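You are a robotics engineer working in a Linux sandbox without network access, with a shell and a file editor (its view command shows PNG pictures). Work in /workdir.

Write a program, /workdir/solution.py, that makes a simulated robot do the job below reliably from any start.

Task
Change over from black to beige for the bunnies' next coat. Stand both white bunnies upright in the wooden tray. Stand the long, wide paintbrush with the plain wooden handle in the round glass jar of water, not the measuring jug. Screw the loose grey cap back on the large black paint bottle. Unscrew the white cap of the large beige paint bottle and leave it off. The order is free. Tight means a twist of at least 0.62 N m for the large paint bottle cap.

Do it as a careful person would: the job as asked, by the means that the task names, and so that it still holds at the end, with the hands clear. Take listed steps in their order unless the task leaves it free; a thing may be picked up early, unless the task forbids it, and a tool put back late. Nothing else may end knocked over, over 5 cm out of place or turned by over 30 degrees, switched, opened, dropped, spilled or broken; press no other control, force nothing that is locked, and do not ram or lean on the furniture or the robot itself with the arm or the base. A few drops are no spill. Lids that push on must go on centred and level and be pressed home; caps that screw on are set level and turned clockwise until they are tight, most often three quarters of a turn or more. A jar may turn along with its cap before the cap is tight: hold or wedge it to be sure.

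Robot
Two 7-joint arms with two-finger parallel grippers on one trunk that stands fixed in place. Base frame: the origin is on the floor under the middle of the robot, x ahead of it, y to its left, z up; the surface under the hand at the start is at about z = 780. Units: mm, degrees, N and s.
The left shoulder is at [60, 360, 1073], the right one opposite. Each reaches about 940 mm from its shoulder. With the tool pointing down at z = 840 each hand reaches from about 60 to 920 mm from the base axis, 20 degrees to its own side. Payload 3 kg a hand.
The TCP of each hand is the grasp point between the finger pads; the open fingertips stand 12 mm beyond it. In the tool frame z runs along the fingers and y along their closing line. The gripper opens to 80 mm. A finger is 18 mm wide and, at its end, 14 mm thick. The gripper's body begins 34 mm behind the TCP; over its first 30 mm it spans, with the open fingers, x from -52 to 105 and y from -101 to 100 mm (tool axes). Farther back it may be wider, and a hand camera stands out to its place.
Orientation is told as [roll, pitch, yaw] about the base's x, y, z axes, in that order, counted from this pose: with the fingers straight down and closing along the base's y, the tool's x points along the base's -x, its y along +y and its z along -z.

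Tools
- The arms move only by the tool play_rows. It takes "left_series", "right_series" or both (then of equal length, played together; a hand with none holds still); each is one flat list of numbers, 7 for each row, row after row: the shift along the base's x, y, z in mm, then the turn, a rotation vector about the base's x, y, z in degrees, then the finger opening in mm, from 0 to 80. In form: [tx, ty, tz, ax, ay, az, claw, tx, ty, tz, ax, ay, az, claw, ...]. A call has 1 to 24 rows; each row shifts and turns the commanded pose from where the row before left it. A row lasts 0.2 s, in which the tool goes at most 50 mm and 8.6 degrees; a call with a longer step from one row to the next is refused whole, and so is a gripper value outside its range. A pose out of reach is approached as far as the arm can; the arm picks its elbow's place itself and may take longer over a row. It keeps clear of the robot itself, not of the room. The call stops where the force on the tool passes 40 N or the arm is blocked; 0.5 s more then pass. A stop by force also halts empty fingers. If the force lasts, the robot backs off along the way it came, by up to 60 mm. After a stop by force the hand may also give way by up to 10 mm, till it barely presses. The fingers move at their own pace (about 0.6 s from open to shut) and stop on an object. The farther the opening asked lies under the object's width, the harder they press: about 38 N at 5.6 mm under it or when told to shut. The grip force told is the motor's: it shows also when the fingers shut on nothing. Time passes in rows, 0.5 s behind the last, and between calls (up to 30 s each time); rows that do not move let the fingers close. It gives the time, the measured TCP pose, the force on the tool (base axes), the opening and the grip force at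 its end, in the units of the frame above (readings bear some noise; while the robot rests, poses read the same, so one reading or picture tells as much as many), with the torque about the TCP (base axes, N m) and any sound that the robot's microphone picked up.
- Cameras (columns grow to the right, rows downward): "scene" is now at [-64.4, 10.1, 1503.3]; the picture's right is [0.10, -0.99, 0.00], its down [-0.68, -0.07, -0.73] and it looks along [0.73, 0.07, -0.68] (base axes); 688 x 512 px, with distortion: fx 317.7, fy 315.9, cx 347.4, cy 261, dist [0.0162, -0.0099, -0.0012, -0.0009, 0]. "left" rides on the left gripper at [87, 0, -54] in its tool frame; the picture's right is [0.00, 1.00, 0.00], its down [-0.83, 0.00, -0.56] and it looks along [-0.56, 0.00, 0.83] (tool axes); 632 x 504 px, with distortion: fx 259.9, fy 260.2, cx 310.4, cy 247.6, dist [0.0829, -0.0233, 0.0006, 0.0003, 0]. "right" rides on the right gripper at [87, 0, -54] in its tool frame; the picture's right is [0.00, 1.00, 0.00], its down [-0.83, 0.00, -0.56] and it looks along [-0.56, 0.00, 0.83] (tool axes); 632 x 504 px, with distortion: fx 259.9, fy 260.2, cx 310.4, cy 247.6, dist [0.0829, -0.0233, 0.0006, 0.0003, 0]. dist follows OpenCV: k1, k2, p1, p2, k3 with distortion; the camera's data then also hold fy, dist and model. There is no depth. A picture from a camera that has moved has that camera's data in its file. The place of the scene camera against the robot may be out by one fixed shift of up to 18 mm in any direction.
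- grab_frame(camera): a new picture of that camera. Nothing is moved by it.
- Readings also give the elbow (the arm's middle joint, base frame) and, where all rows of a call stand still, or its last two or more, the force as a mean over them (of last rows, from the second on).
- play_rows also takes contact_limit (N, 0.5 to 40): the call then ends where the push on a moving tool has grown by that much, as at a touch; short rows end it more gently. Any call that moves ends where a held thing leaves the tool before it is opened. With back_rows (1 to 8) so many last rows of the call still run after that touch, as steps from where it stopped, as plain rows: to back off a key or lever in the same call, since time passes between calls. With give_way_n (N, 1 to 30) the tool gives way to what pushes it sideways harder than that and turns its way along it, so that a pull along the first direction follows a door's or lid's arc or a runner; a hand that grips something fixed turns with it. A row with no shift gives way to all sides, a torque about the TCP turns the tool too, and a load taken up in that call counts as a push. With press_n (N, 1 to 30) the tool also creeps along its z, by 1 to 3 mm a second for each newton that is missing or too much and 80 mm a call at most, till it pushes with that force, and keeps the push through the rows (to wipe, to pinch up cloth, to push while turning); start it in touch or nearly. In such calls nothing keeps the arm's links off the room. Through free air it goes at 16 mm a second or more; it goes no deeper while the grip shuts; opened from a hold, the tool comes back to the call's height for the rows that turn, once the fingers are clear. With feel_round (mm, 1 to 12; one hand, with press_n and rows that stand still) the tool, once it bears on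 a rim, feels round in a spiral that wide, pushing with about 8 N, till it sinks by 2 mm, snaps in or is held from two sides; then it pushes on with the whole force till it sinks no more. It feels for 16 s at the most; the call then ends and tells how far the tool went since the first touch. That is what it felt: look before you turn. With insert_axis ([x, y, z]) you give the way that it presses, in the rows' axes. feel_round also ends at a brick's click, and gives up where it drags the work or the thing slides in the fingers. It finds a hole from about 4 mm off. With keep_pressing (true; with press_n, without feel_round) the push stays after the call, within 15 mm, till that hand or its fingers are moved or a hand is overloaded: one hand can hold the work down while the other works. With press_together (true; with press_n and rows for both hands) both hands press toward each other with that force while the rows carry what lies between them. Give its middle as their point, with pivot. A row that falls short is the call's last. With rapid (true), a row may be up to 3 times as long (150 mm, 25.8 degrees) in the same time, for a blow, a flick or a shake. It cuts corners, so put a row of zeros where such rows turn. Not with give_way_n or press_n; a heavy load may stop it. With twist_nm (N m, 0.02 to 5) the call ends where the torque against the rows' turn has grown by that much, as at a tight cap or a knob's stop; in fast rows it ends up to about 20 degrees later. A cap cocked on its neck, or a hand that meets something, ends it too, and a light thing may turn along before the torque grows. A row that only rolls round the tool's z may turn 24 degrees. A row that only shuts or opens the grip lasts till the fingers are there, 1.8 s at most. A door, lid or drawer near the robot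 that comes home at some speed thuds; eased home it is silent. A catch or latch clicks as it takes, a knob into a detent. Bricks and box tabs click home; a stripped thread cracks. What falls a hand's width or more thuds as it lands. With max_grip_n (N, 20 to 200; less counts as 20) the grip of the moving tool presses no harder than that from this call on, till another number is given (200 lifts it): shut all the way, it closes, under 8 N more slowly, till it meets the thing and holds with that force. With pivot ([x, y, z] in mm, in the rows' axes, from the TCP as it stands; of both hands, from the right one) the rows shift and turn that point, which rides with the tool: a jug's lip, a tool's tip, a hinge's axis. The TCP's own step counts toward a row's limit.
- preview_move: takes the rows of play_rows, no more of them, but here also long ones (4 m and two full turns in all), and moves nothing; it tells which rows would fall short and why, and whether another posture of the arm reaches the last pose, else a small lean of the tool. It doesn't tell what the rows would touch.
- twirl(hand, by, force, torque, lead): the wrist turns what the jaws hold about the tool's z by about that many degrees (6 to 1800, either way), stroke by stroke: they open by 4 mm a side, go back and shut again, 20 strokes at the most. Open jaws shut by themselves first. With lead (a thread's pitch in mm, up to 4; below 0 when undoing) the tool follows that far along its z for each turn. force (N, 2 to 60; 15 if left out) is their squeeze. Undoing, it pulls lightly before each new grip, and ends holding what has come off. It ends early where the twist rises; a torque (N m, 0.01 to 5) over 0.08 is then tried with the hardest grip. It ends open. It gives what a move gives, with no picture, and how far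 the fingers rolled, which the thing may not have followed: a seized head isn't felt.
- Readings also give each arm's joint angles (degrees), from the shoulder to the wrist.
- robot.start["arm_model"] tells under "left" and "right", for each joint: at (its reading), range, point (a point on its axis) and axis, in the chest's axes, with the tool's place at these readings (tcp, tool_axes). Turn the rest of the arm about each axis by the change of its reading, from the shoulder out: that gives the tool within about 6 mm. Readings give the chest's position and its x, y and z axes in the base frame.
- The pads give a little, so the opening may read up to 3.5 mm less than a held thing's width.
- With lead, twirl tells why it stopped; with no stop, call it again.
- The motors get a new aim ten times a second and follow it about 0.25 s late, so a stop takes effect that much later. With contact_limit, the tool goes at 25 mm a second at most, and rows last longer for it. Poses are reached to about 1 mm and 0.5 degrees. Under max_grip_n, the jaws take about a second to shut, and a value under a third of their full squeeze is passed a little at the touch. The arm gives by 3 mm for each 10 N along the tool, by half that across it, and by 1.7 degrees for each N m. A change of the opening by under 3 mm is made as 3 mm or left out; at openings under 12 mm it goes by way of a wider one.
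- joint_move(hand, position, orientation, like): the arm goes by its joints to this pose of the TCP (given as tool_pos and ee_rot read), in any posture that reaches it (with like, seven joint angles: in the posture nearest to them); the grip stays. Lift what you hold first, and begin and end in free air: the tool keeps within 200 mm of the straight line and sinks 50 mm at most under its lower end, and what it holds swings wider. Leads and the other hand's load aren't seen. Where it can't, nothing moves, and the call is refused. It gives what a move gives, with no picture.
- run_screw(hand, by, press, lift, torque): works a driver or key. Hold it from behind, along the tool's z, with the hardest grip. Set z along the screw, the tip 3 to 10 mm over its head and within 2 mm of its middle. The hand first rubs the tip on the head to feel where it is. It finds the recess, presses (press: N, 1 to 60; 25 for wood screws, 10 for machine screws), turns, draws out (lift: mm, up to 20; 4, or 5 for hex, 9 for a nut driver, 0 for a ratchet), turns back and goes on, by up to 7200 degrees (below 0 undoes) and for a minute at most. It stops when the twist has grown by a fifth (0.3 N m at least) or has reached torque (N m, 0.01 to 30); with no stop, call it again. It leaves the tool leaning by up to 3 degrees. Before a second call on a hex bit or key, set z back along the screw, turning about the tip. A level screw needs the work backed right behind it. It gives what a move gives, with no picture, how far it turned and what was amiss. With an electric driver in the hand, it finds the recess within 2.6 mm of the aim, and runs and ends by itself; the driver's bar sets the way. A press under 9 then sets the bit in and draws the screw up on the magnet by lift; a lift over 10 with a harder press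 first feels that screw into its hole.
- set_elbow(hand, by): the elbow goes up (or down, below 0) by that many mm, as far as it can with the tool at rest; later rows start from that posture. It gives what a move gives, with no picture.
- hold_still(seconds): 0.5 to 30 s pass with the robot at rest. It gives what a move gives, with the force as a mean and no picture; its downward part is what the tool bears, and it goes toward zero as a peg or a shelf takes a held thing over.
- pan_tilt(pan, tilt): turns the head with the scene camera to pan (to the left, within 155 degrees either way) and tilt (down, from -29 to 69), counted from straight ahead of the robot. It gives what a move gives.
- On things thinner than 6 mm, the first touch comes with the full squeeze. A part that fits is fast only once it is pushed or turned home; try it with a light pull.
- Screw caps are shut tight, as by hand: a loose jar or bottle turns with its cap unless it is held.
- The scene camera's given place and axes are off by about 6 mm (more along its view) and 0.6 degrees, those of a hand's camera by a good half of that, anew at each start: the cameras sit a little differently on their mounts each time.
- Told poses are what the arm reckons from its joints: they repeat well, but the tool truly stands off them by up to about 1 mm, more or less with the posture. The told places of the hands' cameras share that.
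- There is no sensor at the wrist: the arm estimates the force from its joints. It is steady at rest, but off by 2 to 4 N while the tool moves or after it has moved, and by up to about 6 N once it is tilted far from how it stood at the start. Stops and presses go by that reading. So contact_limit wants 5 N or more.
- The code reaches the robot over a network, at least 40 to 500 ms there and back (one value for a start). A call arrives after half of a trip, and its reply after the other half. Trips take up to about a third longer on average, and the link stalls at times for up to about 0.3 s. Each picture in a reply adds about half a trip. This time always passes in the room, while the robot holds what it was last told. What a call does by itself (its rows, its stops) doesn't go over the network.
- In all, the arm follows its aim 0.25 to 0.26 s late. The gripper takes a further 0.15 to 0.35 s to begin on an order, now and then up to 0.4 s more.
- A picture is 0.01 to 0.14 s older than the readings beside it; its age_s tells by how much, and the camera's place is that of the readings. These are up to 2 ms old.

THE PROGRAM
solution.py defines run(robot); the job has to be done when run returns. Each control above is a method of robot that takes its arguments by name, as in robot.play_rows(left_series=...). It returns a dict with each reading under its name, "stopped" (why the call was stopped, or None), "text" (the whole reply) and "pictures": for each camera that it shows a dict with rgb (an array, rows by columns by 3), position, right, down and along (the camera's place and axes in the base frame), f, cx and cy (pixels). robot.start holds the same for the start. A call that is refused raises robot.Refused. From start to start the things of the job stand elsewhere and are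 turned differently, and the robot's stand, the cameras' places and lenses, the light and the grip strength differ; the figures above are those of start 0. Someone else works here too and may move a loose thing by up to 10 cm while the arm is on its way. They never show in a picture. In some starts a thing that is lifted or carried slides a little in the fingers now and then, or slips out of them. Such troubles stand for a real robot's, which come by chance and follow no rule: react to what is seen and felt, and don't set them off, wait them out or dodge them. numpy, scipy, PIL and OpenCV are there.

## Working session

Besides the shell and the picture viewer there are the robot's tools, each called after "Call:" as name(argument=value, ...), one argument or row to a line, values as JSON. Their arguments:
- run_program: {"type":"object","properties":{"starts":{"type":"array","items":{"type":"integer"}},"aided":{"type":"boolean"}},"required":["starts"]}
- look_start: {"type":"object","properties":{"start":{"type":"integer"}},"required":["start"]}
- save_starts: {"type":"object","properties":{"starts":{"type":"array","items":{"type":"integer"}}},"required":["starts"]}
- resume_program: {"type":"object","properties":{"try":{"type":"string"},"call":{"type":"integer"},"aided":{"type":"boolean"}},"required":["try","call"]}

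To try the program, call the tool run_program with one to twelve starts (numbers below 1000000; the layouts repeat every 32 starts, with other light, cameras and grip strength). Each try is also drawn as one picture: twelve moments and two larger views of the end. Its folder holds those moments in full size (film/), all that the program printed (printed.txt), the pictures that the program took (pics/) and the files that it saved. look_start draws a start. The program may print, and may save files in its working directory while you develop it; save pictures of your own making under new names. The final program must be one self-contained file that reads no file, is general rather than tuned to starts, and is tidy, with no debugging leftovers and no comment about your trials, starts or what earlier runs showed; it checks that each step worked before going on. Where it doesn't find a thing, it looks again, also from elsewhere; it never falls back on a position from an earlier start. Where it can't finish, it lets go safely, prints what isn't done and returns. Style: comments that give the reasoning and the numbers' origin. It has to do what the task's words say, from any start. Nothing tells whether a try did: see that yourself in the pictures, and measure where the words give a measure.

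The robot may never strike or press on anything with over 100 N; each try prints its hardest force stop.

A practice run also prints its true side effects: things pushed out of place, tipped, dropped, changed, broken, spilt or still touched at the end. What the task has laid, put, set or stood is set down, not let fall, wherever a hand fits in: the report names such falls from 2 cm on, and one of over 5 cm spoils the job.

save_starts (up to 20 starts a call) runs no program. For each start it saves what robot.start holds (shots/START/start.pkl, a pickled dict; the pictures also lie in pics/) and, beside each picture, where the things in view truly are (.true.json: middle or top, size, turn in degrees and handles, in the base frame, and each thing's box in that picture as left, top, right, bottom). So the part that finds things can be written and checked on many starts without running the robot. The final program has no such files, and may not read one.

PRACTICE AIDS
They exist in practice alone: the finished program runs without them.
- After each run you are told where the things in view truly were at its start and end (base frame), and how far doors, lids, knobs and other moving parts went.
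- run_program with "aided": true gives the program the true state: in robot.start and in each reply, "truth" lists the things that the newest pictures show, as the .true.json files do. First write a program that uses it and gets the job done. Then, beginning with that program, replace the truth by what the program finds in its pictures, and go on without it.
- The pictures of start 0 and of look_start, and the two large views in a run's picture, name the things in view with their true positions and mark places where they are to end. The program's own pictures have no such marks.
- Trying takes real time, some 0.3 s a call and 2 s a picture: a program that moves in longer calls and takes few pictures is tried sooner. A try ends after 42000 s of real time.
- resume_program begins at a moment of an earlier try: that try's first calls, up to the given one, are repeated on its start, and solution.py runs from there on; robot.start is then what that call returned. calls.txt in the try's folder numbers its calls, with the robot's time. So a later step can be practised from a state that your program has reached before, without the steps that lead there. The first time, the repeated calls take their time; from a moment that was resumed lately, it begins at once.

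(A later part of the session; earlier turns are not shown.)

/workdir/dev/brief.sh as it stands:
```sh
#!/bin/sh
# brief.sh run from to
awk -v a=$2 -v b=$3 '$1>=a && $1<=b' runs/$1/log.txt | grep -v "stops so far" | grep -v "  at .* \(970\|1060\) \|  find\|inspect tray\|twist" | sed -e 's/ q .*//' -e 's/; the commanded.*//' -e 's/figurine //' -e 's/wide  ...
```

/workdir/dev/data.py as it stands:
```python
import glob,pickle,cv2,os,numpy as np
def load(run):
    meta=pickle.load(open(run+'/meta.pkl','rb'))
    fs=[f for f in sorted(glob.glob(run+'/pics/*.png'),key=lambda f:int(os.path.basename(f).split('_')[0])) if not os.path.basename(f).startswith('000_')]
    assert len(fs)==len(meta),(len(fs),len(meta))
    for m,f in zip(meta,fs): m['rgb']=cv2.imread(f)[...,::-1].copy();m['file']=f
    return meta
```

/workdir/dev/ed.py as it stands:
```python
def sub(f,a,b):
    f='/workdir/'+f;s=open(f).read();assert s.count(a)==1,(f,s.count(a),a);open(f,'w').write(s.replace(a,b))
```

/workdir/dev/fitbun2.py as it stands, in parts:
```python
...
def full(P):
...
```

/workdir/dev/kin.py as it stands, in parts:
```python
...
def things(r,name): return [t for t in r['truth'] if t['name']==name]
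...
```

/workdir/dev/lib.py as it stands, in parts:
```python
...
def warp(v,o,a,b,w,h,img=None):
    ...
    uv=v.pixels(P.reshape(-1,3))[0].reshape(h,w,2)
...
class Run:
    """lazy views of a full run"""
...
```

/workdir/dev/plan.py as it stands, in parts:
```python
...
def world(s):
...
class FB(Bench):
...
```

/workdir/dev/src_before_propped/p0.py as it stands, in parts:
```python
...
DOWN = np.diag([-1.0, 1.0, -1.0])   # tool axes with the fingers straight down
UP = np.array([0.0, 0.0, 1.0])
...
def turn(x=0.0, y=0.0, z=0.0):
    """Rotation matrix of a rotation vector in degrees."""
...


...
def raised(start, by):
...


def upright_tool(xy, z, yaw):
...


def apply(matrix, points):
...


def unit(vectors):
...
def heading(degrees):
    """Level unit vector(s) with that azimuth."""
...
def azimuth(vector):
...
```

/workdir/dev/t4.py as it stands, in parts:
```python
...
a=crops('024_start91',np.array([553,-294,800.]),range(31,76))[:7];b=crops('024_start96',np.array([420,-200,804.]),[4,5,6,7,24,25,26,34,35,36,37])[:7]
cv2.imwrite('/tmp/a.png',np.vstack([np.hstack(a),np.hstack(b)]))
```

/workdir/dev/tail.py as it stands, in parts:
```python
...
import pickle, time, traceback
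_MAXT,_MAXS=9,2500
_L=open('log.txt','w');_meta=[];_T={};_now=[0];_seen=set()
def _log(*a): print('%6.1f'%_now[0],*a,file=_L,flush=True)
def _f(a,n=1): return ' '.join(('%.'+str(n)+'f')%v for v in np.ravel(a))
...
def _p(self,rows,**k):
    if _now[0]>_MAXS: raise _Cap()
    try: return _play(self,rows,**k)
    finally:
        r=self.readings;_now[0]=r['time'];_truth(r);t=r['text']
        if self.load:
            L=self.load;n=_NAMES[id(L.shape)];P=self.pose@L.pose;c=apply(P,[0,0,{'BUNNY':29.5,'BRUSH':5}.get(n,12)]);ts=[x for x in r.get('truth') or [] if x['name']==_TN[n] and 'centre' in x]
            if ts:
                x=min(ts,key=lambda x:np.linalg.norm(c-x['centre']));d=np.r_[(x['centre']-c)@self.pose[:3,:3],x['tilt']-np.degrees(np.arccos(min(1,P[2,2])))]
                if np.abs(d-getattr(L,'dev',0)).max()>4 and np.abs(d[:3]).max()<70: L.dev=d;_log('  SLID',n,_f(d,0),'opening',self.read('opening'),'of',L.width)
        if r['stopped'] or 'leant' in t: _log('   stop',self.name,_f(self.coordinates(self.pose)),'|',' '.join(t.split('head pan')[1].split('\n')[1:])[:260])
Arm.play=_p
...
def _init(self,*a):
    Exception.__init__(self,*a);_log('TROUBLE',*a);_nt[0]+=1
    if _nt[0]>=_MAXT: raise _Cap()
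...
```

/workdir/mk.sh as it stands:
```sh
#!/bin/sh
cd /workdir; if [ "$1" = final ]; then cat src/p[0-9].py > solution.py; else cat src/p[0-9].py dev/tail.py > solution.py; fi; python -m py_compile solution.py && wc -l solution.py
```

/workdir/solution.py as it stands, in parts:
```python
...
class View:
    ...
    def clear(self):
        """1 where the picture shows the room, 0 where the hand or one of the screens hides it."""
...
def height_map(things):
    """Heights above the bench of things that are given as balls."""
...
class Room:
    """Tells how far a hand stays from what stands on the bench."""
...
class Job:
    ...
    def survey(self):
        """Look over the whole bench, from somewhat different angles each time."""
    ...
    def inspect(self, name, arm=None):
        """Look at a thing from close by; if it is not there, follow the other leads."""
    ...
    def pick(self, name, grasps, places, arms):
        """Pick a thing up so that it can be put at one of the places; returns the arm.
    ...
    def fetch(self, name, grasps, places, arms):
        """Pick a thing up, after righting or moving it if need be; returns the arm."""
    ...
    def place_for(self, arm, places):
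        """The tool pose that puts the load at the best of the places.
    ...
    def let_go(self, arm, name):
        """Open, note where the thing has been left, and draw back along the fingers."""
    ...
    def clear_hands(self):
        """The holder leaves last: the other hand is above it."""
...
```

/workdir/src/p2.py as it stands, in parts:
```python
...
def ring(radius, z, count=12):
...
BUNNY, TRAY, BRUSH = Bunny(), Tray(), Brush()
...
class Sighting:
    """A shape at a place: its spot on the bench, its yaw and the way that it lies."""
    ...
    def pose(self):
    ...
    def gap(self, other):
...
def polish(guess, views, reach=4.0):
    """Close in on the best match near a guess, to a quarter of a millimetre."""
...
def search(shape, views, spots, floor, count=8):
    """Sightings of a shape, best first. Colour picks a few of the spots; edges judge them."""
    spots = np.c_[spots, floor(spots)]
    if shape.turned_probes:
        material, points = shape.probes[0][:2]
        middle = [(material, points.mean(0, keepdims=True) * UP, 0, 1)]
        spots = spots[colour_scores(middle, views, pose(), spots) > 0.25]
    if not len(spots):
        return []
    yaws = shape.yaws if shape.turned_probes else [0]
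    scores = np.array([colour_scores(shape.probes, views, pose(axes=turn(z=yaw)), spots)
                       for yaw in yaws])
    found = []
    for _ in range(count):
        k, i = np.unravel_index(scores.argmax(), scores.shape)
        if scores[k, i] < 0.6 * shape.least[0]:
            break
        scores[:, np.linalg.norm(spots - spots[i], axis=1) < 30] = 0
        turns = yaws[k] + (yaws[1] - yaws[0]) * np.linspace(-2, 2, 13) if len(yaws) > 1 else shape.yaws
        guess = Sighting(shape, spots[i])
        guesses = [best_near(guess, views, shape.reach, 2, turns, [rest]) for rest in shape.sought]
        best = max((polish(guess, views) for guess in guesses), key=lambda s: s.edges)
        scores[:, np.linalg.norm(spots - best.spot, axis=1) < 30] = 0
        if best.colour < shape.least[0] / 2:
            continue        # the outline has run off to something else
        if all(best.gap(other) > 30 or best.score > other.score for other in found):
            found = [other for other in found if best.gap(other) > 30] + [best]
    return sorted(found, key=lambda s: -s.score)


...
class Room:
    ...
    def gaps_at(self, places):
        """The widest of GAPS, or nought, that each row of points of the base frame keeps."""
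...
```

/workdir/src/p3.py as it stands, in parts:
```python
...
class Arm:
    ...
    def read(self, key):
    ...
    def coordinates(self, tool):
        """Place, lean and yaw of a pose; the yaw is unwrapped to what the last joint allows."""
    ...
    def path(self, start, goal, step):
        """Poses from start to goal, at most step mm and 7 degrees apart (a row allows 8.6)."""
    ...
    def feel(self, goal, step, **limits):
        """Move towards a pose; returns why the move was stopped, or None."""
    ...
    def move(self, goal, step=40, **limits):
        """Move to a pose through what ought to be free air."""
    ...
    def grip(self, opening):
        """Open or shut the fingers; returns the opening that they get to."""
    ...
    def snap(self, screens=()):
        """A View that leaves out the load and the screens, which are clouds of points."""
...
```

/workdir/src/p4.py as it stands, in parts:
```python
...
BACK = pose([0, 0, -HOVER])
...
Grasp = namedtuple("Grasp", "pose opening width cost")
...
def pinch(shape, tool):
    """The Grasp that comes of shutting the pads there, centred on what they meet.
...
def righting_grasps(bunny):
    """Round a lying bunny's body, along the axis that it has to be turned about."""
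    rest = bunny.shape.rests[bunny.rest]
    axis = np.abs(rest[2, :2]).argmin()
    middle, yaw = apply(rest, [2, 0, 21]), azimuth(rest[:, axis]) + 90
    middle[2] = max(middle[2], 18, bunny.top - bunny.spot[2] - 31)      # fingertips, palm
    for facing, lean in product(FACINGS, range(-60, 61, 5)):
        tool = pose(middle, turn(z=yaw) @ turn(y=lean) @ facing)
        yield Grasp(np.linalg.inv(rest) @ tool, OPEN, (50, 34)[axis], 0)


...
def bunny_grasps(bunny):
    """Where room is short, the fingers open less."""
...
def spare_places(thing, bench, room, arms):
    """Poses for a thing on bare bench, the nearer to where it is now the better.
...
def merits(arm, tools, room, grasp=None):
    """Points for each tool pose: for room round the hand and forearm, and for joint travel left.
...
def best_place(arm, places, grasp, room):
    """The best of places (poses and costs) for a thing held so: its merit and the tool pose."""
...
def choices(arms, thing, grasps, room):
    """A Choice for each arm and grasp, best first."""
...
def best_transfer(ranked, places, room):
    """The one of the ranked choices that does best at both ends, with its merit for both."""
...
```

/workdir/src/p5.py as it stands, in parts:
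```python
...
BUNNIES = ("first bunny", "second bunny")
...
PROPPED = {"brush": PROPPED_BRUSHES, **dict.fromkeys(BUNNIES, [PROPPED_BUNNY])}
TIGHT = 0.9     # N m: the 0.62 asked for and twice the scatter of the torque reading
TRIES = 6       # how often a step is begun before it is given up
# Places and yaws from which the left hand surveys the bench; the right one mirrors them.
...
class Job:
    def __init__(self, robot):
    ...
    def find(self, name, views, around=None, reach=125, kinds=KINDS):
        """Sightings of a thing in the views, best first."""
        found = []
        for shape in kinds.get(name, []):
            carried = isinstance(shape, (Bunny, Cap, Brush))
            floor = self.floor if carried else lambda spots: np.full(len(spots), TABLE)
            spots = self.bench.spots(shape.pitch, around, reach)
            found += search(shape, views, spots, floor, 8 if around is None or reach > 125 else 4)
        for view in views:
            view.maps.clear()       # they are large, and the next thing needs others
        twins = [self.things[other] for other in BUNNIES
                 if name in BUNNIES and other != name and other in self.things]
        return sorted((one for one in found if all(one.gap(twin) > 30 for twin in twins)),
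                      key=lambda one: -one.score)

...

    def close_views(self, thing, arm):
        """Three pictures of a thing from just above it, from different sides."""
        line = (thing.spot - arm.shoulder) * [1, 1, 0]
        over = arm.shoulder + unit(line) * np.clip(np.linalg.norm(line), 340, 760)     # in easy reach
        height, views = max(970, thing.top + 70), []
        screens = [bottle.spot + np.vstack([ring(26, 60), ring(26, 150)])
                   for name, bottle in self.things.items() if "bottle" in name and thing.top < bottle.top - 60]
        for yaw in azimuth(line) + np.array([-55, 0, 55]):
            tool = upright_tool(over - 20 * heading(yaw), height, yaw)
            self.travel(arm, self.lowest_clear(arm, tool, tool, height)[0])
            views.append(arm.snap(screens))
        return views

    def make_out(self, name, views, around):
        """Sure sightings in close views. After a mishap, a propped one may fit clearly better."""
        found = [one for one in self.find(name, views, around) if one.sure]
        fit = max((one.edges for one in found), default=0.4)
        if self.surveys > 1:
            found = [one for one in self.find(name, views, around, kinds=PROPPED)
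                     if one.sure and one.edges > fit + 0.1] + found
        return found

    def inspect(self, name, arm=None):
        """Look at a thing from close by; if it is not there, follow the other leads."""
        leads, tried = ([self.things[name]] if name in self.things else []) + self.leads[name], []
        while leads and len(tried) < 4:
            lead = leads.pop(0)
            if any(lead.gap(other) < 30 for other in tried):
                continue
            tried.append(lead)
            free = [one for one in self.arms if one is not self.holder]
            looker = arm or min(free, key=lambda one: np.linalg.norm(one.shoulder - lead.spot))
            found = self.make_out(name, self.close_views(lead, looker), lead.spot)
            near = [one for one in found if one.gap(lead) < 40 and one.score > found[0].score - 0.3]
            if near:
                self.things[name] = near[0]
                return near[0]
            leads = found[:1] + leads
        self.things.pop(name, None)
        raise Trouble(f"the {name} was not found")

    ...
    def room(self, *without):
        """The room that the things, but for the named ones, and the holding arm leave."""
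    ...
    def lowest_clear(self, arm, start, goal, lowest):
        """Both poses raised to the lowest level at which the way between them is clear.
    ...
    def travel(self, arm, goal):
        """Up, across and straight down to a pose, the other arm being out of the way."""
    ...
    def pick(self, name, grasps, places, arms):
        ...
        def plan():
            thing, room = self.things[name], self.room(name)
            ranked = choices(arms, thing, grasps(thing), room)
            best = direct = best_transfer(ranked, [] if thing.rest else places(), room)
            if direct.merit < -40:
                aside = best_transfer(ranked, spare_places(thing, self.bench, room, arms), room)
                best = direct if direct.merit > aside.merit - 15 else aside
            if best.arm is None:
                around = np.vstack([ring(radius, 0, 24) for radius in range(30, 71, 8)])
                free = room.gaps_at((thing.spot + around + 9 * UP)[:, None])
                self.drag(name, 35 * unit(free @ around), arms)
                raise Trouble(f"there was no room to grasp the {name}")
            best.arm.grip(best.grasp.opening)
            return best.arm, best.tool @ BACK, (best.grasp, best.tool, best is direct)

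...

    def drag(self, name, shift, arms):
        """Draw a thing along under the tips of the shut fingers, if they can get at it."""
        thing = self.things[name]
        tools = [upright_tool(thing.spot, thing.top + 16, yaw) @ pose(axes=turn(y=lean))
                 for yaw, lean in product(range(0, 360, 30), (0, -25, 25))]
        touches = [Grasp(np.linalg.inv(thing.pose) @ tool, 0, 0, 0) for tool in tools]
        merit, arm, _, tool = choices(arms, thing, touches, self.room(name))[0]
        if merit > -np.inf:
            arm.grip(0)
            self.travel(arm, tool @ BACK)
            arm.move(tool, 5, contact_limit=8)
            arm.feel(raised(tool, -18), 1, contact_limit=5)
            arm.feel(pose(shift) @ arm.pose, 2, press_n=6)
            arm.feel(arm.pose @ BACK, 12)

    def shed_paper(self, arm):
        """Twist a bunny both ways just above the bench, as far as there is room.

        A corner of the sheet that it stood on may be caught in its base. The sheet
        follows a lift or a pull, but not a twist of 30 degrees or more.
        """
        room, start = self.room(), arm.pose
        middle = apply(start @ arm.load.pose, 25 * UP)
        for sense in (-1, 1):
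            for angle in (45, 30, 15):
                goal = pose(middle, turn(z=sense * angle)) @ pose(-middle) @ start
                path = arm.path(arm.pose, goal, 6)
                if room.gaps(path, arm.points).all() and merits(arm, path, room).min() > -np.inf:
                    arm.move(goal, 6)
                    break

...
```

```bash
cd /workdir && python - <<'E'
import sys; sys.path.insert(0,'dev')
from ed import sub
s=open('src/p5.py').read()
a=s.index('    def close_views');b=s.index('    def inspect')
s=s[:a]+'''    def close_views(self, thing, arm):
        """Three pictures of a thing from just above it, from different sides.

        After a mishap it may have rolled up to a bottle, so what those hide is left out.
        """
        line = (thing.spot - arm.shoulder) * [1, 1, 0]
        over = arm.shoulder + unit(line) * np.clip(np.linalg.norm(line), 340, 760)     # in easy reach
        height, views = max(970, thing.top + 70), []
        screens = [other.spot + np.vstack([ring(26, 60), ring(26, 150)])
                   for name, other in self.things.items()
                   if self.surveys > 1 and "bottle" in name and thing.top < other.top - 60]
        for yaw in azimuth(line) + np.array([-55, 0, 55]):
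            tool = upright_tool(over - 20 * heading(yaw), height, yaw)
            self.travel(arm, self.lowest_clear(arm, tool, tool, height)[0])
            views.append(arm.snap(screens))
        return views

    def make_out(self, name, views, around):
        """Sure sightings in close views. After a mishap, a propped one may fit clearly better."""
        found = [one for one in self.find(name, views, around) if one.sure]
        for propped in self.find(name, views, around, kinds=PROPPED if self.surveys > 1 else {}):
            rivals = [one for one in found if one.gap(propped) < 40]
            if propped.sure and propped.edges > max([0.4] + [one.edges for one in rivals]) + 0.1:
                found = [one for one in found if one not in rivals] + [propped]
        return sorted(found, key=lambda one: -one.score)

'''+s[b:]
a=s.index('    def drag');b=s.index('    def shed_paper')
s=s[:a]+'''    def drag_free(self, thing, arms, room):
        """Draw a thing out of a corner under the tips of the shut fingers, if they get at it."""
        around = np.vstack([ring(radius, 0, 24) for radius in range(30, 71, 8)])
        shift = pose(35 * unit(room.gaps_at((thing.spot + around + 9 * UP)[:, None]) @ around))
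        tools = np.array([upright_tool(thing.spot, thing.top + 16, yaw) @ pose(axes=turn(y=lean))
                          for lean, yaw in product((0, -25, 25), range(0, 360, 30))])
        table = np.min([[merits(arm, end, room, Grasp(None, 0, 0, 0)) for arm in arms]
                        for end in (tools, shift @ tools)], 0)
        if table.max() > -np.inf:
            arm, tool = arms[table.max(1).argmax()], tools[table.max(0).argmax()]
            arm.grip(0)
            self.travel(arm, tool @ BACK)
            arm.move(tool, 5, contact_limit=8)
            arm.feel(raised(tool, -18), 1, contact_limit=5)
            arm.feel(shift @ arm.pose, 2, press_n=6)
            arm.feel(arm.pose @ BACK, 12)

'''+s[b:]
open('src/p5.py','w').write(s)
sub('src/p5.py','''                around = np.vstack([ring(radius, 0, 24) for radius in range(30, 71, 8)])
                free = room.gaps_at((thing.spot + around + 9 * UP)[:, None])
                self.drag(name, 35 * unit(free @ around), arms)
''','''                self.drag_free(thing, arms, room)
''')
sub('src/p5.py','''            arm, tool = arms[table.max(1).argmax()], tools[table.max(0).argmax()]
''','''            row, column = np.unravel_index(table.argmax(), table.shape)
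            arm, tool = arms[row], tools[column]
''')
sub('src/p5.py','''        twins = [self.things[other] for other in BUNNIES
                 if name in BUNNIES and other != name and other in self.things]
        return sorted((one for one in found if all(one.gap(twin) > 30 for twin in twins)),''','''        taken = [thing for other, thing in self.things.items()
                 if other != name and ("bottle" in other or {name, other} == set(BUNNIES))]
        return sorted((one for one in found if all(one.gap(thing) > 30 for thing in taken)),''')
sub('src/p2.py','''        best = max((polish(guess, views) for guess in guesses), key=lambda s: s.edges)
''','''        guesses.sort(key=lambda s: -s.edges)
        best = max((polish(guess, views) for guess in guesses[:12]), key=lambda s: s.edges)
''')
sub('src/p5.py','TRIES = 6 ','TRIES = 9 ')
sub('dev/tail.py',"    Exception.__init__(self,*a);_log('TROUBLE',*a);","    import sys;f=sys._getframe(1).f_locals\n    if 'goal' in f: _log('  goal',_f(f['self'].coordinates(f['goal']),0),'is',_f(f['self'].coordinates(f['self'].pose),0),'joints',_f(f['self'].read('joint angles'),0))\n    Exception.__init__(self,*a);_log('TROUBLE',*a);")
sub('dev/tail.py',"if r['stopped'] or 'leant' in t:","if r['stopped'] or 'leant' in t and 'stops so far' not in t:")
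sub('dev/tail.py',"_MAXT,_MAXS=9,2500","_MAXT,_MAXS=12,3000")
E
sed -i 's/| grep -v "stops so far" //' dev/brief.sh; ./mk.sh; sh dev/brief.sh 039_start188 1012 1520 | grep -v "TRUE \(rinse\|brush\|large paint bottle cap\)\|grasp -inf\|still\|lowered\|inspect first" | cut -c1-110 | head -70
```

```text
1853 solution.py
1055.6 inspect second bunny BUNNY(380 226 785 y111 r2 c0.67 e0.43) err 1.4 -1.0
1055.6 grasp -100 ('left', '5 0 7', 'cost 30')
1096.5 at left 398 226 846 -4 40 0 6
1102.9 TRUE bunny 382 230 806 yaw 132.0 tilt 81
1102.9 grip left 41.9 F 42.0 T 0.15
1102.9 TROUBLE the load slid half out of the left hand
1104.5 TRUE bunny 382 236 804 yaw 155.0 tilt 91
1104.5 SLID BUNNY -11 8 17 -14 opening 32.0 of 32.0
1104.5 stop left 363.5 221.1 829.7 -3.8 39.6 0.0 6.1 | stopped in row 6 (left hand): the held thing left the t
1104.5 TROUBLE the load slipped out of the left hand
1105.7 TRUE bunny 379 246 802 yaw -173.0 tilt 101
1105.7 stop left 363.1 221.2 829.9 -3.9 39.7 0.0 6.2 | stopped in row 2 (left hand): contact
1107.8 TRUE bunny 377 248 800 yaw -166.0 tilt 105
1246.5 inspect second bunny BUNNY(378 243 785 y178 r2 c0.60 e0.62) err 0.7 -0.4
1246.5 grasp -67 ('left', '18 7 26', 'cost 13')
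1286.8 at left 378 239 856 6 19 -0 -18
1293.4 grip left 51.5 F 42.2 T 0.21
1295.6 TRUE bunny 378 249 825 yaw -169.0 tilt 105
1297.8 TRUE bunny 380 248 824 yaw 161.0 tilt 105
1301.4 TRUE bunny 376 247 825 yaw -124.0 tilt 105
1304.7 TRUE bunny 374 248 874 yaw -124.0 tilt 105
1308.6 TRUE bunny 373 580 874 yaw -137.0 tilt 104
1313.2 TRUE bunny 373 580 827 yaw -137.0 tilt 104
1313.2 at left 359 566 831 -5 19 0 15
1318.4 TRUE bunny 373 579 795 yaw -137.0 tilt 105
1318.4 stop left 358.6 566.2 798.8 -5.1 19.3 0.0 15.1 | stopped in row 22 (left hand): contact
1320.4 TRUE bunny 379 583 792 yaw -139.0 tilt 103
1335.4 inspect second bunny BUNNY(382 579 780 y211 r2 c0.62 e0.61) err -0.0 -0.2
1335.4 grasp -9 ('left', '2 3 20', 'cost 0')
1384.7 at left 365 596 846 -23 -19 0 -51
1391.2 TRUE bunny 376 582 793 yaw -124.0 tilt 103
1391.2 grip left 48.6 F 41.8 T 0.09
1393.4 TRUE bunny 376 582 817 yaw -124.0 tilt 103
1396.2 TRUE bunny 380 585 817 yaw -169.0 tilt 102
1400.3 TRUE bunny 375 578 817 yaw -80.0 tilt 103
1402.6 TRUE bunny 376 577 860 yaw -80.0 tilt 102
1407.3 TRUE bunny 379 567 875 yaw -2.0 tilt 20
1407.3 SLID BUNNY 1 -3 -0 5 opening 47.8 of 48.6
1409.6 TRUE bunny 379 568 845 yaw -2.0 tilt 20
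1409.6 at left 377 573 837 -60 -6 0 97
1409.6 TROUBLE the load slid half out of the left hand
1413.7 TRUE bunny 383 571 816 yaw 6.0 tilt 27
1413.7 SLID BUNNY -5 -7 -0 12 opening 41.3 of 41.3
1413.7 stop left 377.4 572.7 812.9 -59.9 -5.5 0.0 96.8 | stopped in row 16 (left hand): contact
1415.6 TRUE bunny 383 571 894 yaw 6.0 tilt 27
1421.2 TRUE bunny 375 574 888 yaw -116.0 tilt 97
1421.2 SLID BUNNY -5 -7 -0 -8 opening 41.3 of 41.3
1426.0 TRUE bunny 376 575 828 yaw -117.0 tilt 97
1426.0 at left 382 576 830 -24 -19 0 -52
1431.6 TRUE bunny 376 575 794 yaw -117.0 tilt 98
1431.6 stop left 382.0 576.3 796.8 -23.5 -18.5 0.0 -51.8 | stopped in row 23 (left hand): contact
1433.5 TRUE bunny 373 574 792 yaw -116.0 tilt 103
```

```bash
cd /workdir/dev; cat > t.py <<'E'
from lib import *
P,N=BUNNY.skin
im=np.full((800,800,3),255,np.uint8);px=lambda x,z:(int(400+10*x),int(700-10*z))
for g in range(-40,41,10): cv2.line(im,px(g,-10),px(g,70),(225,225,225));cv2.putText(im,str(g),px(g,-8),0,.5,(0,0,0))
for g in range(0,70,10): cv2.line(im,px(-40,g),px(40,g),(225,225,225));cv2.putText(im,str(g),px(-39,g),0,.5,(0,0,0))
for p in P: cv2.circle(im,px(p[0],p[2]),2,(120,120,120),-1)
cv2.imwrite('/tmp/a.png',im)
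# pinch table for side rests: twist x offset
for r in(1,2):
    R=BUNNY.rests[r];yaw=azimuth(R[:,0])+90;print('rest',r,'heights: tail %.0f body %.0f head %.0f feet'%tuple(apply(R,BUNNY.middles[[7,0,1]])[:,2]),apply(R,BUNNY.middles[5:7])[:,2])
    for tw in range(-30,41,10):
        row=[]
        for z in range(9,28,3):
            m=apply(R,[2,0,z]);m[2]=18
            w=[pinch(BUNNY,np.linalg.inv(R)@pose(m,turn(z=yaw+tw*(1 if r==1 else -1))@turn(y=l)@DOWN)) for l in(-40,40)]
            row.append('/'.join('%2d:%2.0f'%(g.width,g.cost) for g in w))
        print('%4d'%tw,*row,sep='  ')
R=Run('038_start183');i=[k for k,m in enumerate(R.meta) if 630<m['time']<652 and m['tag']=='close_views'][-3:]
b=Sighting(BUNNY,[456,10,780],151,2);ims=[]
for v in [R[k] for k in i][:2]:
    o=apply(b.pose,[-40,0,70]);w=warp(v,o,b.pose[:3,0]/10,-b.pose[:3,2]/10,800,800)[...,::-1];ims.append(np.minimum(w,im//2+128))
cv2.imwrite('/tmp/a.png',cv2.resize(np.hstack([im]+ims),None,fx=.6,fy=.6,interpolation=cv2.INTER_AREA))
E
python t.py
```

```text
rest 1 heights: tail 15 body 17 head 15 feet [ 8.34 32.07]
 -30  57: 7/57:12  57: 5/57: 7  57:14/57: 9  57:11/57:14  57: 7/57: 7  57: 9/57: 6   0:90/57: 8
 -20  57:37/57:30  60:17/60:25  60: 7/60:11  60: 3/60: 3  60: 4/60: 4  60: 4/60: 4  60: 3/60: 4
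 -10  57:37/54:54  57:22/57:39  57:19/57:23  57:10/57:15  57: 7/57:10  57: 7/57: 7  57:18/57:13
   0  51:62/48:68  54:48/51:69  57:32/54:51  57:21/57:40  57:19/57:26  57:28/57:21  57:49/57:36
  10  51:33/51:40  51:61/48:69  51:61/48:69  54:47/51:50  54:39/54:38  51:67/54:46  48:51/51:76
  20  51: 7/51:12  51:20/51:28  51:52/51:54  48:62/45:83  48:82/45:68  45:48/45:89  42:54/45:47
  30  51:31/51:25  51:25/51:15  51:42/51:25  48:33/48:46  45:69/45:71  39:41/39:26  45:54/42:87
  40  48:59/48:52  48:38/48:37  48:21/48:36  48:23/48:20  54:84/48:26  54:45/54:71  54:81/54:86
rest 2 heights: tail 15 body 17 head 14 feet [32.24  8.81]
 -30  57:11/57: 8  57: 6/57: 5  57:12/57:15  57:14/57:11  57: 8/57: 8  57: 9/57: 9  57: 9/ 0:90
 -20  57:23/57:27  60:28/60:19  60:11/60: 7  60: 2/60: 1  60: 1/60: 1  60: 1/60: 1  60: 2/60: 2
 -10  54:54/57:28  57:30/57:22  57:23/57:16  57:12/57:11  57: 7/57: 7  57: 7/57: 7  57:12/57:17
   0  48:71/51:66  51:66/54:44  57:37/57:32  57:32/57:27  57:21/57:18  57:24/57:30  57:33/57:48
  10  51:45/51:31  48:66/48:54  51:66/51:54  51:57/54:48  54:42/54:39  54:41/51:68  51:67/48:44
  20  51:10/51: 6  51:29/51:19  51:58/51:51  45:66/48:42  45:65/45:83  45:87/45:41  45:41/42:57
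  30  51:14/51:23  51:16/51:26  51:25/51:41  51:42/48:49  45:69/45:69  39:28/39:54  39:52/39:63
  40  48:42/48:50  48:37/48:42  48:33/48:19  48:18/48:23  48:26/45:21  48:77/51:89  51:81/51:85
```

View /tmp/a.png

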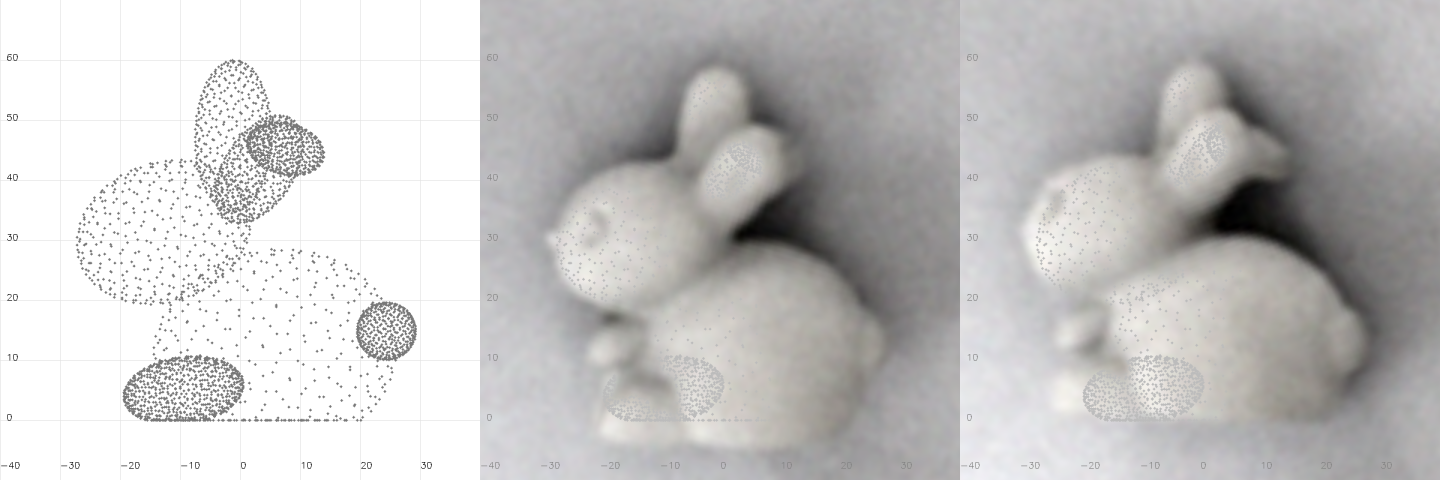

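```bash
cd /workdir && python - <<'E'
import sys; sys.path.insert(0,'dev')
from ed import sub
sub('src/p4.py','''    """Round a lying bunny's body, along the axis that it has to be turned about."""''','''    """Round a lying bunny's body, level with paws and tail, along the axis that it has to turn about."""''')
sub('src/p4.py','apply(rest, [2, 0, 21])','apply(rest, [2, 0, 15])')
E
cat > dev/inject_right.py <<'E'

_MAXT,_MAXS=10,1500
def _run(robot):
    rng=np.random.default_rng(int(abs(sum(robot.start['left_tool_pos'])*10+robot.start['pictures']['left']['f']*100)))
    job=Job(robot);job.survey();PROPPED.clear();job.inspect('tray');name=BUNNIES[0]
    for n in BUNNIES: job.inspect(n)
    while _now[0]<900:
        try:
            b=job.things[name]
            if not b.rest:
                here=Sighting(BUNNY,[job.bench.front+170,rng.uniform(-100,500),780]);R=job.room(name)
                P=[(p,c) for p,c in spare_places(here,job.bench,R,job.arms) if p[0,3]>job.bench.front+120]
                tilt=turn(y=rng.choice([-55,55,55,55]))
                places=[(raised(p,19)@pose(axes=tilt),c+rng.uniform(0,8)) for p,c in P]
                arm=job.fetch(name,bunny_grasps,lambda:places,job.arms)
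                job.travel(arm,job.place_for(arm,places));job.let_go(arm,name);job.inspect(name)
            else:
                job.pick(name,bunny_grasps,list,job.arms);print('rest',b.rest,'->',job.things[name].rest,end='; ')
        except Trouble as e:
            print('rest',b.rest,str(e)[:40],end='; ')
            try:
                job.clear_hands();job.leads[name]=[b]+[a.lost for a in job.arms if a.lost];job.inspect(name)
            except Trouble as e: print(e);break
E
./mk.sh && cat dev/inject_right.py >> solution.py; cd dev; cat > t.py <<'E'
from plan import *
rng=np.random.default_rng(1)
for i in range(14):
    arms,W,C=world(i);k=W['black'].spot-[577,-98,0];B=FB(k);B.front=k[0]+220;b=W.pop('b0');b=Sighting(BUNNY,b.spot,rng.uniform(0,360),1+i%3);R=Room(height_map(list(W.values())+[C]));out=[]
    for _ in range(4):
        Q=spare_places(b,B,R,arms);m,arm,g,t=best_transfer(choices(arms,b,bunny_grasps(b),R),Q,R)
        if arm is None: out.append('NONE');break
        p=best_place(arm,Q,g,R)[1]@np.linalg.inv(g.pose);out.append('r%d %.0f cost%.0f tilt%.0f'%(b.rest,m,g.cost,np.degrees(np.arccos(p[2,2]))))
        rest=int(np.argmax([w[2,:3]@p[2,:3] for w in BUNNY.rests]));f=p@np.linalg.inv(BUNNY.rests[rest]);b=Sighting(BUNNY,[*f[:2,3],780],azimuth(f[:,0]),rest)
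        if not rest: break
    print(i,' | '.join(out))
E
python t.py
```

```text
1853 solution.py
0 r1 -50 cost0 tilt102 | r1 -10 cost0 tilt20
1 r2 -37 cost0 tilt105 | r2 -11 cost0 tilt20
2 r3 -17 cost0 tilt20
3 r1 -23 cost0 tilt20
4 r2 -21 cost0 tilt20
5 r3 -13 cost0 tilt15
6 r1 -51 cost0 tilt102 | r1 -10 cost0 tilt20
7 r2 -26 cost0 tilt20
8 r3 -33 cost18 tilt15
9 r1 -17 cost0 tilt20
10 r2 -18 cost0 tilt20
11 r3 -21 cost0 tilt20
12 r1 -46 cost0 tilt102 | r1 -14 cost0 tilt20
13 r2 -43 cost0 tilt105 | r2 -14 cost0 tilt20
```

Call:
run_program(
  starts=[183,184,188,191],
  aided=true,
)

```text
start 183: the program ran to its end; ended at 948 s after 382 calls; force stops 0; side effects: bunny tipped; picture: runs/040_start183/film.png
truly, at the start (base frame, mm): bunny figurine middle [510.0, 167.0, 810.0], turned 47.0 degrees; wooden tray top [369.0, 371.0, 785.0], turned -172.0 degrees; bunny figurine middle [623.0, 82.0, 810.0], turned 108.0 degrees; wide flat paintbrush middle [535.0, -306.0, 785.0], turned 82.0 degrees; rinse jar middle [345.0, -420.0, 828.0], turned 144.0 degrees; large paint bottle middle [577.0, -98.0, 851.0], turned -112.0 degrees; large paint bottle middle [376.0, -72.0, 851.0], turned -49.0 degrees; paint cup middle [625.0, -320.0, 798.0], turned -90.0 degrees; large paint bottle cap middle [376.0, -72.0, 919.0], turned -49.0 degrees; paint cup middle [645.0, -245.0, 798.0], turned -90.0 degrees; large paint bottle cap middle [420.0, -200.0, 792.0], turned -90.0 degrees; lower palette sheet middle [627.0, 90.0, 780.0], its own corners [[505.0, 226.0, 783.0], [518.0, -39.0, 781.0], [742.0, -41.0, 780.0], [735.0, 239.0, 786.0]], 100% lying open; small paint bottle cap middle [810.0, -365.0, 865.0], turned -76.0 degrees; upper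 palette sheet middle [631.0, 83.0, 781.0], its own corners [[505.0, 220.0, 782.0], [535.0, -63.0, 787.0], [749.0, -55.0, 785.0], [734.0, 238.0, 787.0]], 100% lying open; fine paintbrush middle [753.0, -579.0, 862.0], turned 153.0 degrees; wooden stir stick middle [725.0, -400.0, 781.0], turned -86.0 degrees
truly, at the end (base frame, mm): bunny figurine middle [510.0, 167.0, 810.0], turned 47.0 degrees; wooden tray top [369.0, 371.0, 785.0], turned -172.0 degrees; bunny figurine middle [370.0, 569.0, 792.0], turned 27.0 degrees; wide flat paintbrush middle [535.0, -306.0, 785.0], turned 82.0 degrees; rinse jar middle [345.0, -420.0, 828.0], turned 144.0 degrees; large paint bottle middle [577.0, -98.0, 851.0], turned -112.0 degrees; large paint bottle middle [376.0, -72.0, 851.0], turned -49.0 degrees; wooden tray middle [369.0, 371.0, 791.0], turned -172.0 degrees; banding wheel plate middle [600.0, 445.0, 820.0], turned to 0.0 degrees (shut 0.0, open 360.0); banding wheel middle [600.0, 445.0, 797.0], turned -90.0 degrees; craft dryer middle [630.0, 644.0, 809.0], turned -135.0 degrees; craft dryer switch middle [670.0, 661.0, 829.0], slid to 0.0 (shut 0.0, open 12.0); cleaning rag middle [583.0, -637.0, 781.0], its own corners [[491.0, -558.0, 781.0], [503.0, -725.0, 781.0], [670.0, -714.0, 783.0], [658.0, -547.0, 781.0]], 100% lying open; paint cup middle [625.0, -320.0, 798.0], turned -90.0 degrees; fine paintbrush middle [753.0, -579.0, 862.0], turned 153.0 degrees; large paint bottle cap middle [420.0, -200.0, 792.0], turned -90.0 degrees
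truly, parts that move: banding wheel plate turns from 0 (shut) to 360 (open) degrees: 0 at the start, 0 to 0 on the way, 0 at the end; craft dryer switch slides from 0 (shut) to 12 (open) mm: 0 at the start, 0 to 0 on the way, 0 at the end
rest 3 -> 0; rest 2 -> 0; rest 3 -> 0; rest 3 -> 0; rest 1 -> 0; rest 2 -> 2; time 946 cpu 108 pictures 74

start 184: the program ran to its end; ended at 664 s after 249 calls; force stops 0; side effects: bunny tipped; picture: runs/040_start184/film.png
truly, at the start (base frame, mm): bunny figurine middle [700.0, 174.0, 810.0], turned 17.0 degrees; wooden tray top [476.0, 263.0, 785.0], turned -76.0 degrees; bunny figurine middle [817.0, 202.0, 810.0], turned -38.0 degrees; wide flat paintbrush middle [685.0, -306.0, 785.0], turned 82.0 degrees; rinse jar middle [413.0, -314.0, 828.0], turned -158.0 degrees; large paint bottle middle [727.0, -98.0, 851.0], turned -112.0 degrees; large paint bottle middle [455.0, -87.0, 851.0], turned -6.0 degrees; large paint bottle cap middle [455.0, -87.0, 919.0], turned -6.0 degrees; wooden tray middle [476.0, 263.0, 791.0], turned -76.0 degrees; large paint bottle cap middle [570.0, -200.0, 792.0], turned -90.0 degrees; lower palette sheet middle [777.0, 90.0, 780.0], its own corners [[655.0, 226.0, 783.0], [668.0, -39.0, 781.0], [892.0, -40.0, 780.0], [885.0, 240.0, 786.0]], 100% lying open; upper palette sheet middle [781.0, 85.0, 781.0], its own corners [[655.0, 221.0, 783.0], [686.0, -62.0, 787.0], [899.0, -53.0, 785.0], [884.0, 239.0, 786.0]], 100% lying open; banding wheel plate middle [750.0, 445.0, 820.0], turned to 0.0 degrees (shut 0.0, open 360.0); banding wheel middle [750.0, 445.0, 797.0], turned -90.0 degrees
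truly, at the end (base frame, mm): bunny figurine middle [533.0, 412.0, 803.0], turned 113.0 degrees; wooden tray top [475.0, 262.0, 785.0], turned -76.0 degrees; bunny figurine middle [817.0, 202.0, 810.0], turned -38.0 degrees; wide flat paintbrush middle [685.0, -306.0, 785.0], turned 82.0 degrees; rinse jar middle [413.0, -314.0, 828.0], turned -158.0 degrees; large paint bottle middle [727.0, -98.0, 851.0], turned -112.0 degrees; large paint bottle middle [455.0, -87.0, 851.0], turned -6.0 degrees; wooden tray middle [475.0, 262.0, 791.0], turned -76.0 degrees; banding wheel plate middle [750.0, 445.0, 820.0], turned to 0.0 degrees (shut 0.0, open 360.0); banding wheel middle [750.0, 445.0, 797.0], turned -90.0 degrees; lower palette sheet middle [777.0, 90.0, 780.0], its own corners [[655.0, 226.0, 783.0], [668.0, -39.0, 781.0], [892.0, -40.0, 780.0], [885.0, 240.0, 786.0]], 100% lying open; upper palette sheet middle [781.0, 85.0, 781.0], its own corners [[655.0, 221.0, 783.0], [686.0, -62.0, 786.0], [899.0, -53.0, 785.0], [884.0, 239.0, 786.0]], 100% lying open; craft dryer middle [780.0, 644.0, 809.0], turned -135.0 degrees; craft dryer switch middle [820.0, 661.0, 829.0], slid to 0.0 (shut 0.0, open 12.0); large paint bottle cap middle [570.0, -200.0, 792.0], turned -90.0 degrees; large paint bottle cap middle [455.0, -87.0, 919.0], turned -6.0 degrees
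truly, parts that move: banding wheel plate turns from 0 (shut) to 360 (open) degrees: 0 at the start, 0 to 0 on the way, 0 at the end; glue gun trigger turns from 0 (shut) to 22 (open) degrees: -0 at the start, -0 to -0 on the way, -0 at the end; glue gun switch slides from 0 (shut) to 10 (open) mm: 0 at the start, 0 to 0 on the way, 0 at the end; craft dryer switch slides from 0 (shut) to 12 (open) mm: 0 at the start, 0 to 0 on the way, 0 at the end
rest 2 -> 0; rest 2 -> 0; rest 0 the load slid half out of the left hand; rest 2 the load slipped out of the left hand; the first bunny was not found
time 664 cpu 92 pictures 61

start 188: the program ran to its end; ended at 454 s after 167 calls; force stops 0; side effects: bunny tipped; picture: runs/040_start188/film.png
truly, at the start (base frame, mm): bunny figurine middle [709.0, 56.0, 810.0], turned 81.0 degrees; wooden tray top [325.0, 307.0, 785.0], turned -86.0 degrees; bunny figurine middle [584.0, 205.0, 810.0], turned 2.0 degrees; wide flat paintbrush middle [535.0, -256.0, 785.0], turned 82.0 degrees; rinse jar middle [260.0, -130.0, 828.0], turned -148.0 degrees; large paint bottle middle [577.0, -48.0, 851.0], turned -113.0 degrees; large paint bottle middle [353.0, 99.0, 851.0], turned -37.0 degrees; large paint bottle cap middle [420.0, -150.0, 792.0], turned -90.0 degrees; paint cup middle [645.0, -195.0, 798.0], turned -90.0 degrees; lower palette sheet middle [627.0, 140.0, 780.0], its own corners [[505.0, 276.0, 783.0], [518.0, 11.0, 781.0], [742.0, 9.0, 780.0], [735.0, 289.0, 786.0]], 100% lying open; paint cup middle [625.0, -270.0, 798.0], turned -90.0 degrees; upper palette sheet middle [631.0, 133.0, 781.0], its own corners [[504.0, 270.0, 783.0], [535.0, -14.0, 787.0], [749.0, -4.0, 785.0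], [734.0, 288.0, 787.0]], 100% lying open; paint cup middle [663.0, -118.0, 798.0], turned -90.0 degrees; large paint bottle cap middle [353.0, 99.0, 919.0], turned -37.0 degrees; banding wheel plate middle [600.0, 495.0, 820.0], turned to 0.0 degrees (shut 0.0, open 360.0); small paint bottle cap middle [810.0, -315.0, 865.0], turned -76.0 degrees
truly, at the end (base frame, mm): bunny figurine middle [709.0, 56.0, 810.0], turned 81.0 degrees; wooden tray top [325.0, 307.0, 785.0], turned -86.0 degrees; bunny figurine middle [546.0, 579.0, 793.0], turned -19.0 degrees; wide flat paintbrush middle [535.0, -256.0, 785.0], turned 82.0 degrees; rinse jar middle [260.0, -130.0, 828.0], turned -148.0 degrees; large paint bottle middle [577.0, -48.0, 851.0], turned -113.0 degrees; large paint bottle middle [353.0, 99.0, 851.0], turned -37.0 degrees; banding wheel plate middle [603.0, 491.0, 820.0], turned to 8.0 degrees (shut 0.0, open 360.0); banding wheel middle [603.0, 491.0, 797.0], turned -90.0 degrees; wooden tray middle [325.0, 307.0, 791.0], turned -86.0 degrees; craft dryer middle [630.0, 694.0, 809.0], turned -135.0 degrees; cleaning rag middle [583.0, -587.0, 781.0], its own corners [[491.0, -508.0, 781.0], [503.0, -675.0, 781.0], [670.0, -664.0, 783.0], [658.0, -498.0, 781.0]], 100% lying open; fine paintbrush middle [753.0, -529.0, 862.0], turned 153.0 degrees; small flat paintbrush middle [772.0, -549.0, 866.0], turned -98.0 degrees; paint cup middle [625.0, -270.0, 798.0], turned -90.0 degrees; medium flat paintbrush middle [789.0, -516.0, 875.0], turned 23.0 degrees
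truly, parts that move: banding wheel plate turns from 0 (shut) to 360 (open) degrees: 0 at the start, 0 to 10.1 on the way, 8 at the end; craft dryer switch slides from 0 (shut) to 12 (open) mm: 0 at the start, 0 to 0 on the way, 0 at the end; glue gun trigger turns from 0 (shut) to 22 (open) degrees: -0 at the start, -0 to -0 on the way, -0 at the end
rest 2 the left hand did not get to its goal: s; rest 2 the left hand did not get to its goal: s; rest 2 the left hand did not get to its goal: s; rest 2 -> 2; rest 2 the load slid half out of the left hand; the load slipped out of the left hand
time 454 cpu 111 pictures 41

start 191: the program ran to its end; ended at 924 s after 389 calls; force stops 0; side effects: bunny tipped; picture: runs/040_start191/film.png
truly, at the start (base frame, mm): bunny figurine middle [793.0, 299.0, 810.0], turned -3.0 degrees; wooden tray top [434.0, 333.0, 785.0], turned 126.0 degrees; bunny figurine middle [822.0, 149.0, 810.0], turned 69.0 degrees; wide flat paintbrush middle [635.0, -206.0, 785.0], turned 82.0 degrees; rinse jar middle [526.0, -299.0, 828.0], turned 134.0 degrees; large paint bottle middle [677.0, 2.0, 851.0], turned -113.0 degrees; large paint bottle middle [454.0, 28.0, 851.0], turned 115.0 degrees; large paint bottle cap middle [454.0, 28.0, 919.0], turned 115.0 degrees; large paint bottle cap middle [520.0, -100.0, 792.0], turned -90.0 degrees; paint cup middle [725.0, -220.0, 798.0], turned -90.0 degrees; paint cup middle [745.0, -145.0, 798.0], turned -90.0 degrees; wooden tray middle [434.0, 333.0, 791.0], turned 126.0 degrees; paint cup middle [763.0, -68.0, 798.0], turned -90.0 degrees; wooden stir stick middle [825.0, -300.0, 781.0], turned -86.0 degrees; small paint bottle cap middle [910.0, -265.0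, 865.0], turned -76.0 degrees
truly, at the end (base frame, mm): bunny figurine middle [793.0, 300.0, 810.0], turned -3.0 degrees; wooden tray top [434.0, 333.0, 785.0], turned 126.0 degrees; bunny figurine middle [591.0, 90.0, 792.0], turned 137.0 degrees; wide flat paintbrush middle [635.0, -206.0, 785.0], turned 82.0 degrees; rinse jar middle [526.0, -299.0, 828.0], turned 134.0 degrees; large paint bottle middle [677.0, 2.0, 851.0], turned -113.0 degrees; large paint bottle middle [454.0, 28.0, 851.0], turned 115.0 degrees; large paint bottle cap middle [454.0, 28.0, 919.0], turned 115.0 degrees; large paint bottle cap middle [520.0, -100.0, 792.0], turned -90.0 degrees; upper palette sheet middle [731.0, 183.0, 781.0], its own corners [[604.0, 319.0, 783.0], [636.0, 36.0, 786.0], [849.0, 46.0, 785.0], [834.0, 338.0, 786.0]], 100% lying open; lower palette sheet middle [728.0, 190.0, 780.0], its own corners [[605.0, 325.0, 783.0], [619.0, 61.0, 781.0], [842.0, 59.0, 780.0], [835.0, 340.0, 786.0]], 100% lying open; paint cup middle [763.0, -68.0, 798.0], turned -90.0 degrees; paint cup middle [745.0, -145.0, 798.0], turned -90.0 degrees; wooden tray middle [434.0, 333.0, 791.0], turned 126.0 degrees; paint cup middle [725.0, -220.0, 798.0], turned -90.0 degrees; cleaning rag middle [683.0, -537.0, 781.0], its own corners [[591.0, -458.0, 781.0], [603.0, -625.0, 781.0], [770.0, -614.0, 783.0], [758.0, -448.0, 781.0]], 100% lying open
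truly, parts that move: banding wheel plate turns from 0 (shut) to 360 (open) degrees: 0 at the start, 0 to 0 on the way, 0 at the end; glue gun trigger turns from 0 (shut) to 22 (open) degrees: -0 at the start, -0 to -0 on the way, -0 at the end; glue gun switch slides from 0 (shut) to 10 (open) mm: 0 at the start, 0 to 0 on the way, 0 at the end; craft dryer switch slides from 0 (shut) to 12 (open) mm: 0 at the start, 0 to 0 on the way, 0 at the end
rest 1 -> 0; rest 2 -> 2; rest 2 -> 0; rest 2 -> 0; rest 3 -> 0; rest 2 -> 0; time 924 cpu 124 pictures 81
```

```bash
cd /workdir && for d in runs/040*; do echo $d; grep "grip \|SLID\|TROUBLE\|  goal" $d/log.txt | sed -e 's/ F .*//' -e 's/  */ /g' -e 's/grip \(left\|right\)/g/' -e 's/opening//' -e 's/SLID BUNNY/S/' -e 's/TROUBLE the/!!/' | cut -c1-110 | tr '\n' '|'; echo; done
```

```text
runs/040_start183
 121.8 g 25.4| 189.3 g 33.0| 191.4 S 7 -2 7 -1  33.0 of 33.0| 214.3 S 6 -1 8 -5  32.5 of 33.0| 248.1 g 25.4| 327.1 g 49.4| 395.5 g 25.4| 456.2 g 34.4| 528.3 g 25.4| 590.5 g 34.2| 663.2 g 25.4| 745.6 g 48.7| 815.4 g 25.4| 905.9 g 52.3| 907.9 S 5 1 4 -3  52.3 of 52.3|
runs/040_start184
 129.1 g 25.5| 219.6 g 49.3| 332.3 g 25.5| 426.1 g 49.3| 495.4 g 25.5| 495.4 !! load slid half out of the left hand| 497.7 S 22 -0 22 2  16.7 of 16.7| 542.8 g 25.5| 631.6 g 51.7| 633.9 S 4 1 1 -0  51.7 of 51.7| 636.8 !! load slipped out of the left hand| 663.5 !! first bunny was not found|
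runs/040_start188
 121.8 g 25.4| 199.2 goal 470 536 798 -43 12 0 75 is 474 549 812 -43 11 0 75 joints -33 30 -2 120 30 70 20| 199.2 !! left hand did not get to its goal: stopped in row 10 (left hand): the force on the tool changed by a| 254.8 goal 471 536 798 -43 12 0 75 is 474 548 811 -43 11 0 75 joints -37 30 2 120 29 69 20| 254.8 !! left hand did not get to its goal: stopped in row 10 (left hand): the force on the tool changed by a| 309.9 goal 488 557 799 -32 24 0 52 is 500 572 821 -32 24 0 52 joints -39 34 8 109 10 75 16| 309.9 !! left hand did not get to its goal: stopped in row 8 (left hand): the force on the tool changed by as| 366.2 g 49.3| 439.7 g 49.1| 448.8 !! load slid half out of the left hand| 451.0 !! load slipped out of the left hand|
runs/040_start191
 112.0 g 26.2| 114.0 S -3 -2 -1 5  26.2 of 26.2| 125.7 S -2 -2 -2 1  26.2 of 26.2| 178.6 g 49.0| 245.1 g 25.5| 332.1 g 42.0| 346.9 S -4 -1 1 -1  42.0 of 42.0| 382.7 g 49.0| 389.6 S -1 3 -1 -4  48.5 of 49.0| 400.8 S -1 2 -1 -0  48.5 of 49.0| 439.4 g 25.8| 517.1 g 49.0| 519.0 S 4 1 -1 -1  49.0 of 49.0| 521.5 S 3 1 -2 -7  49.0 of 49.0| 583.3 g 25.8| 640.6 g 34.6| 743.5 g 25.5| 810.3 g 49.2| 836.6 S 2 -2 -2 -4  48.6 of 49.2| 871.3 g 25.5|
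```

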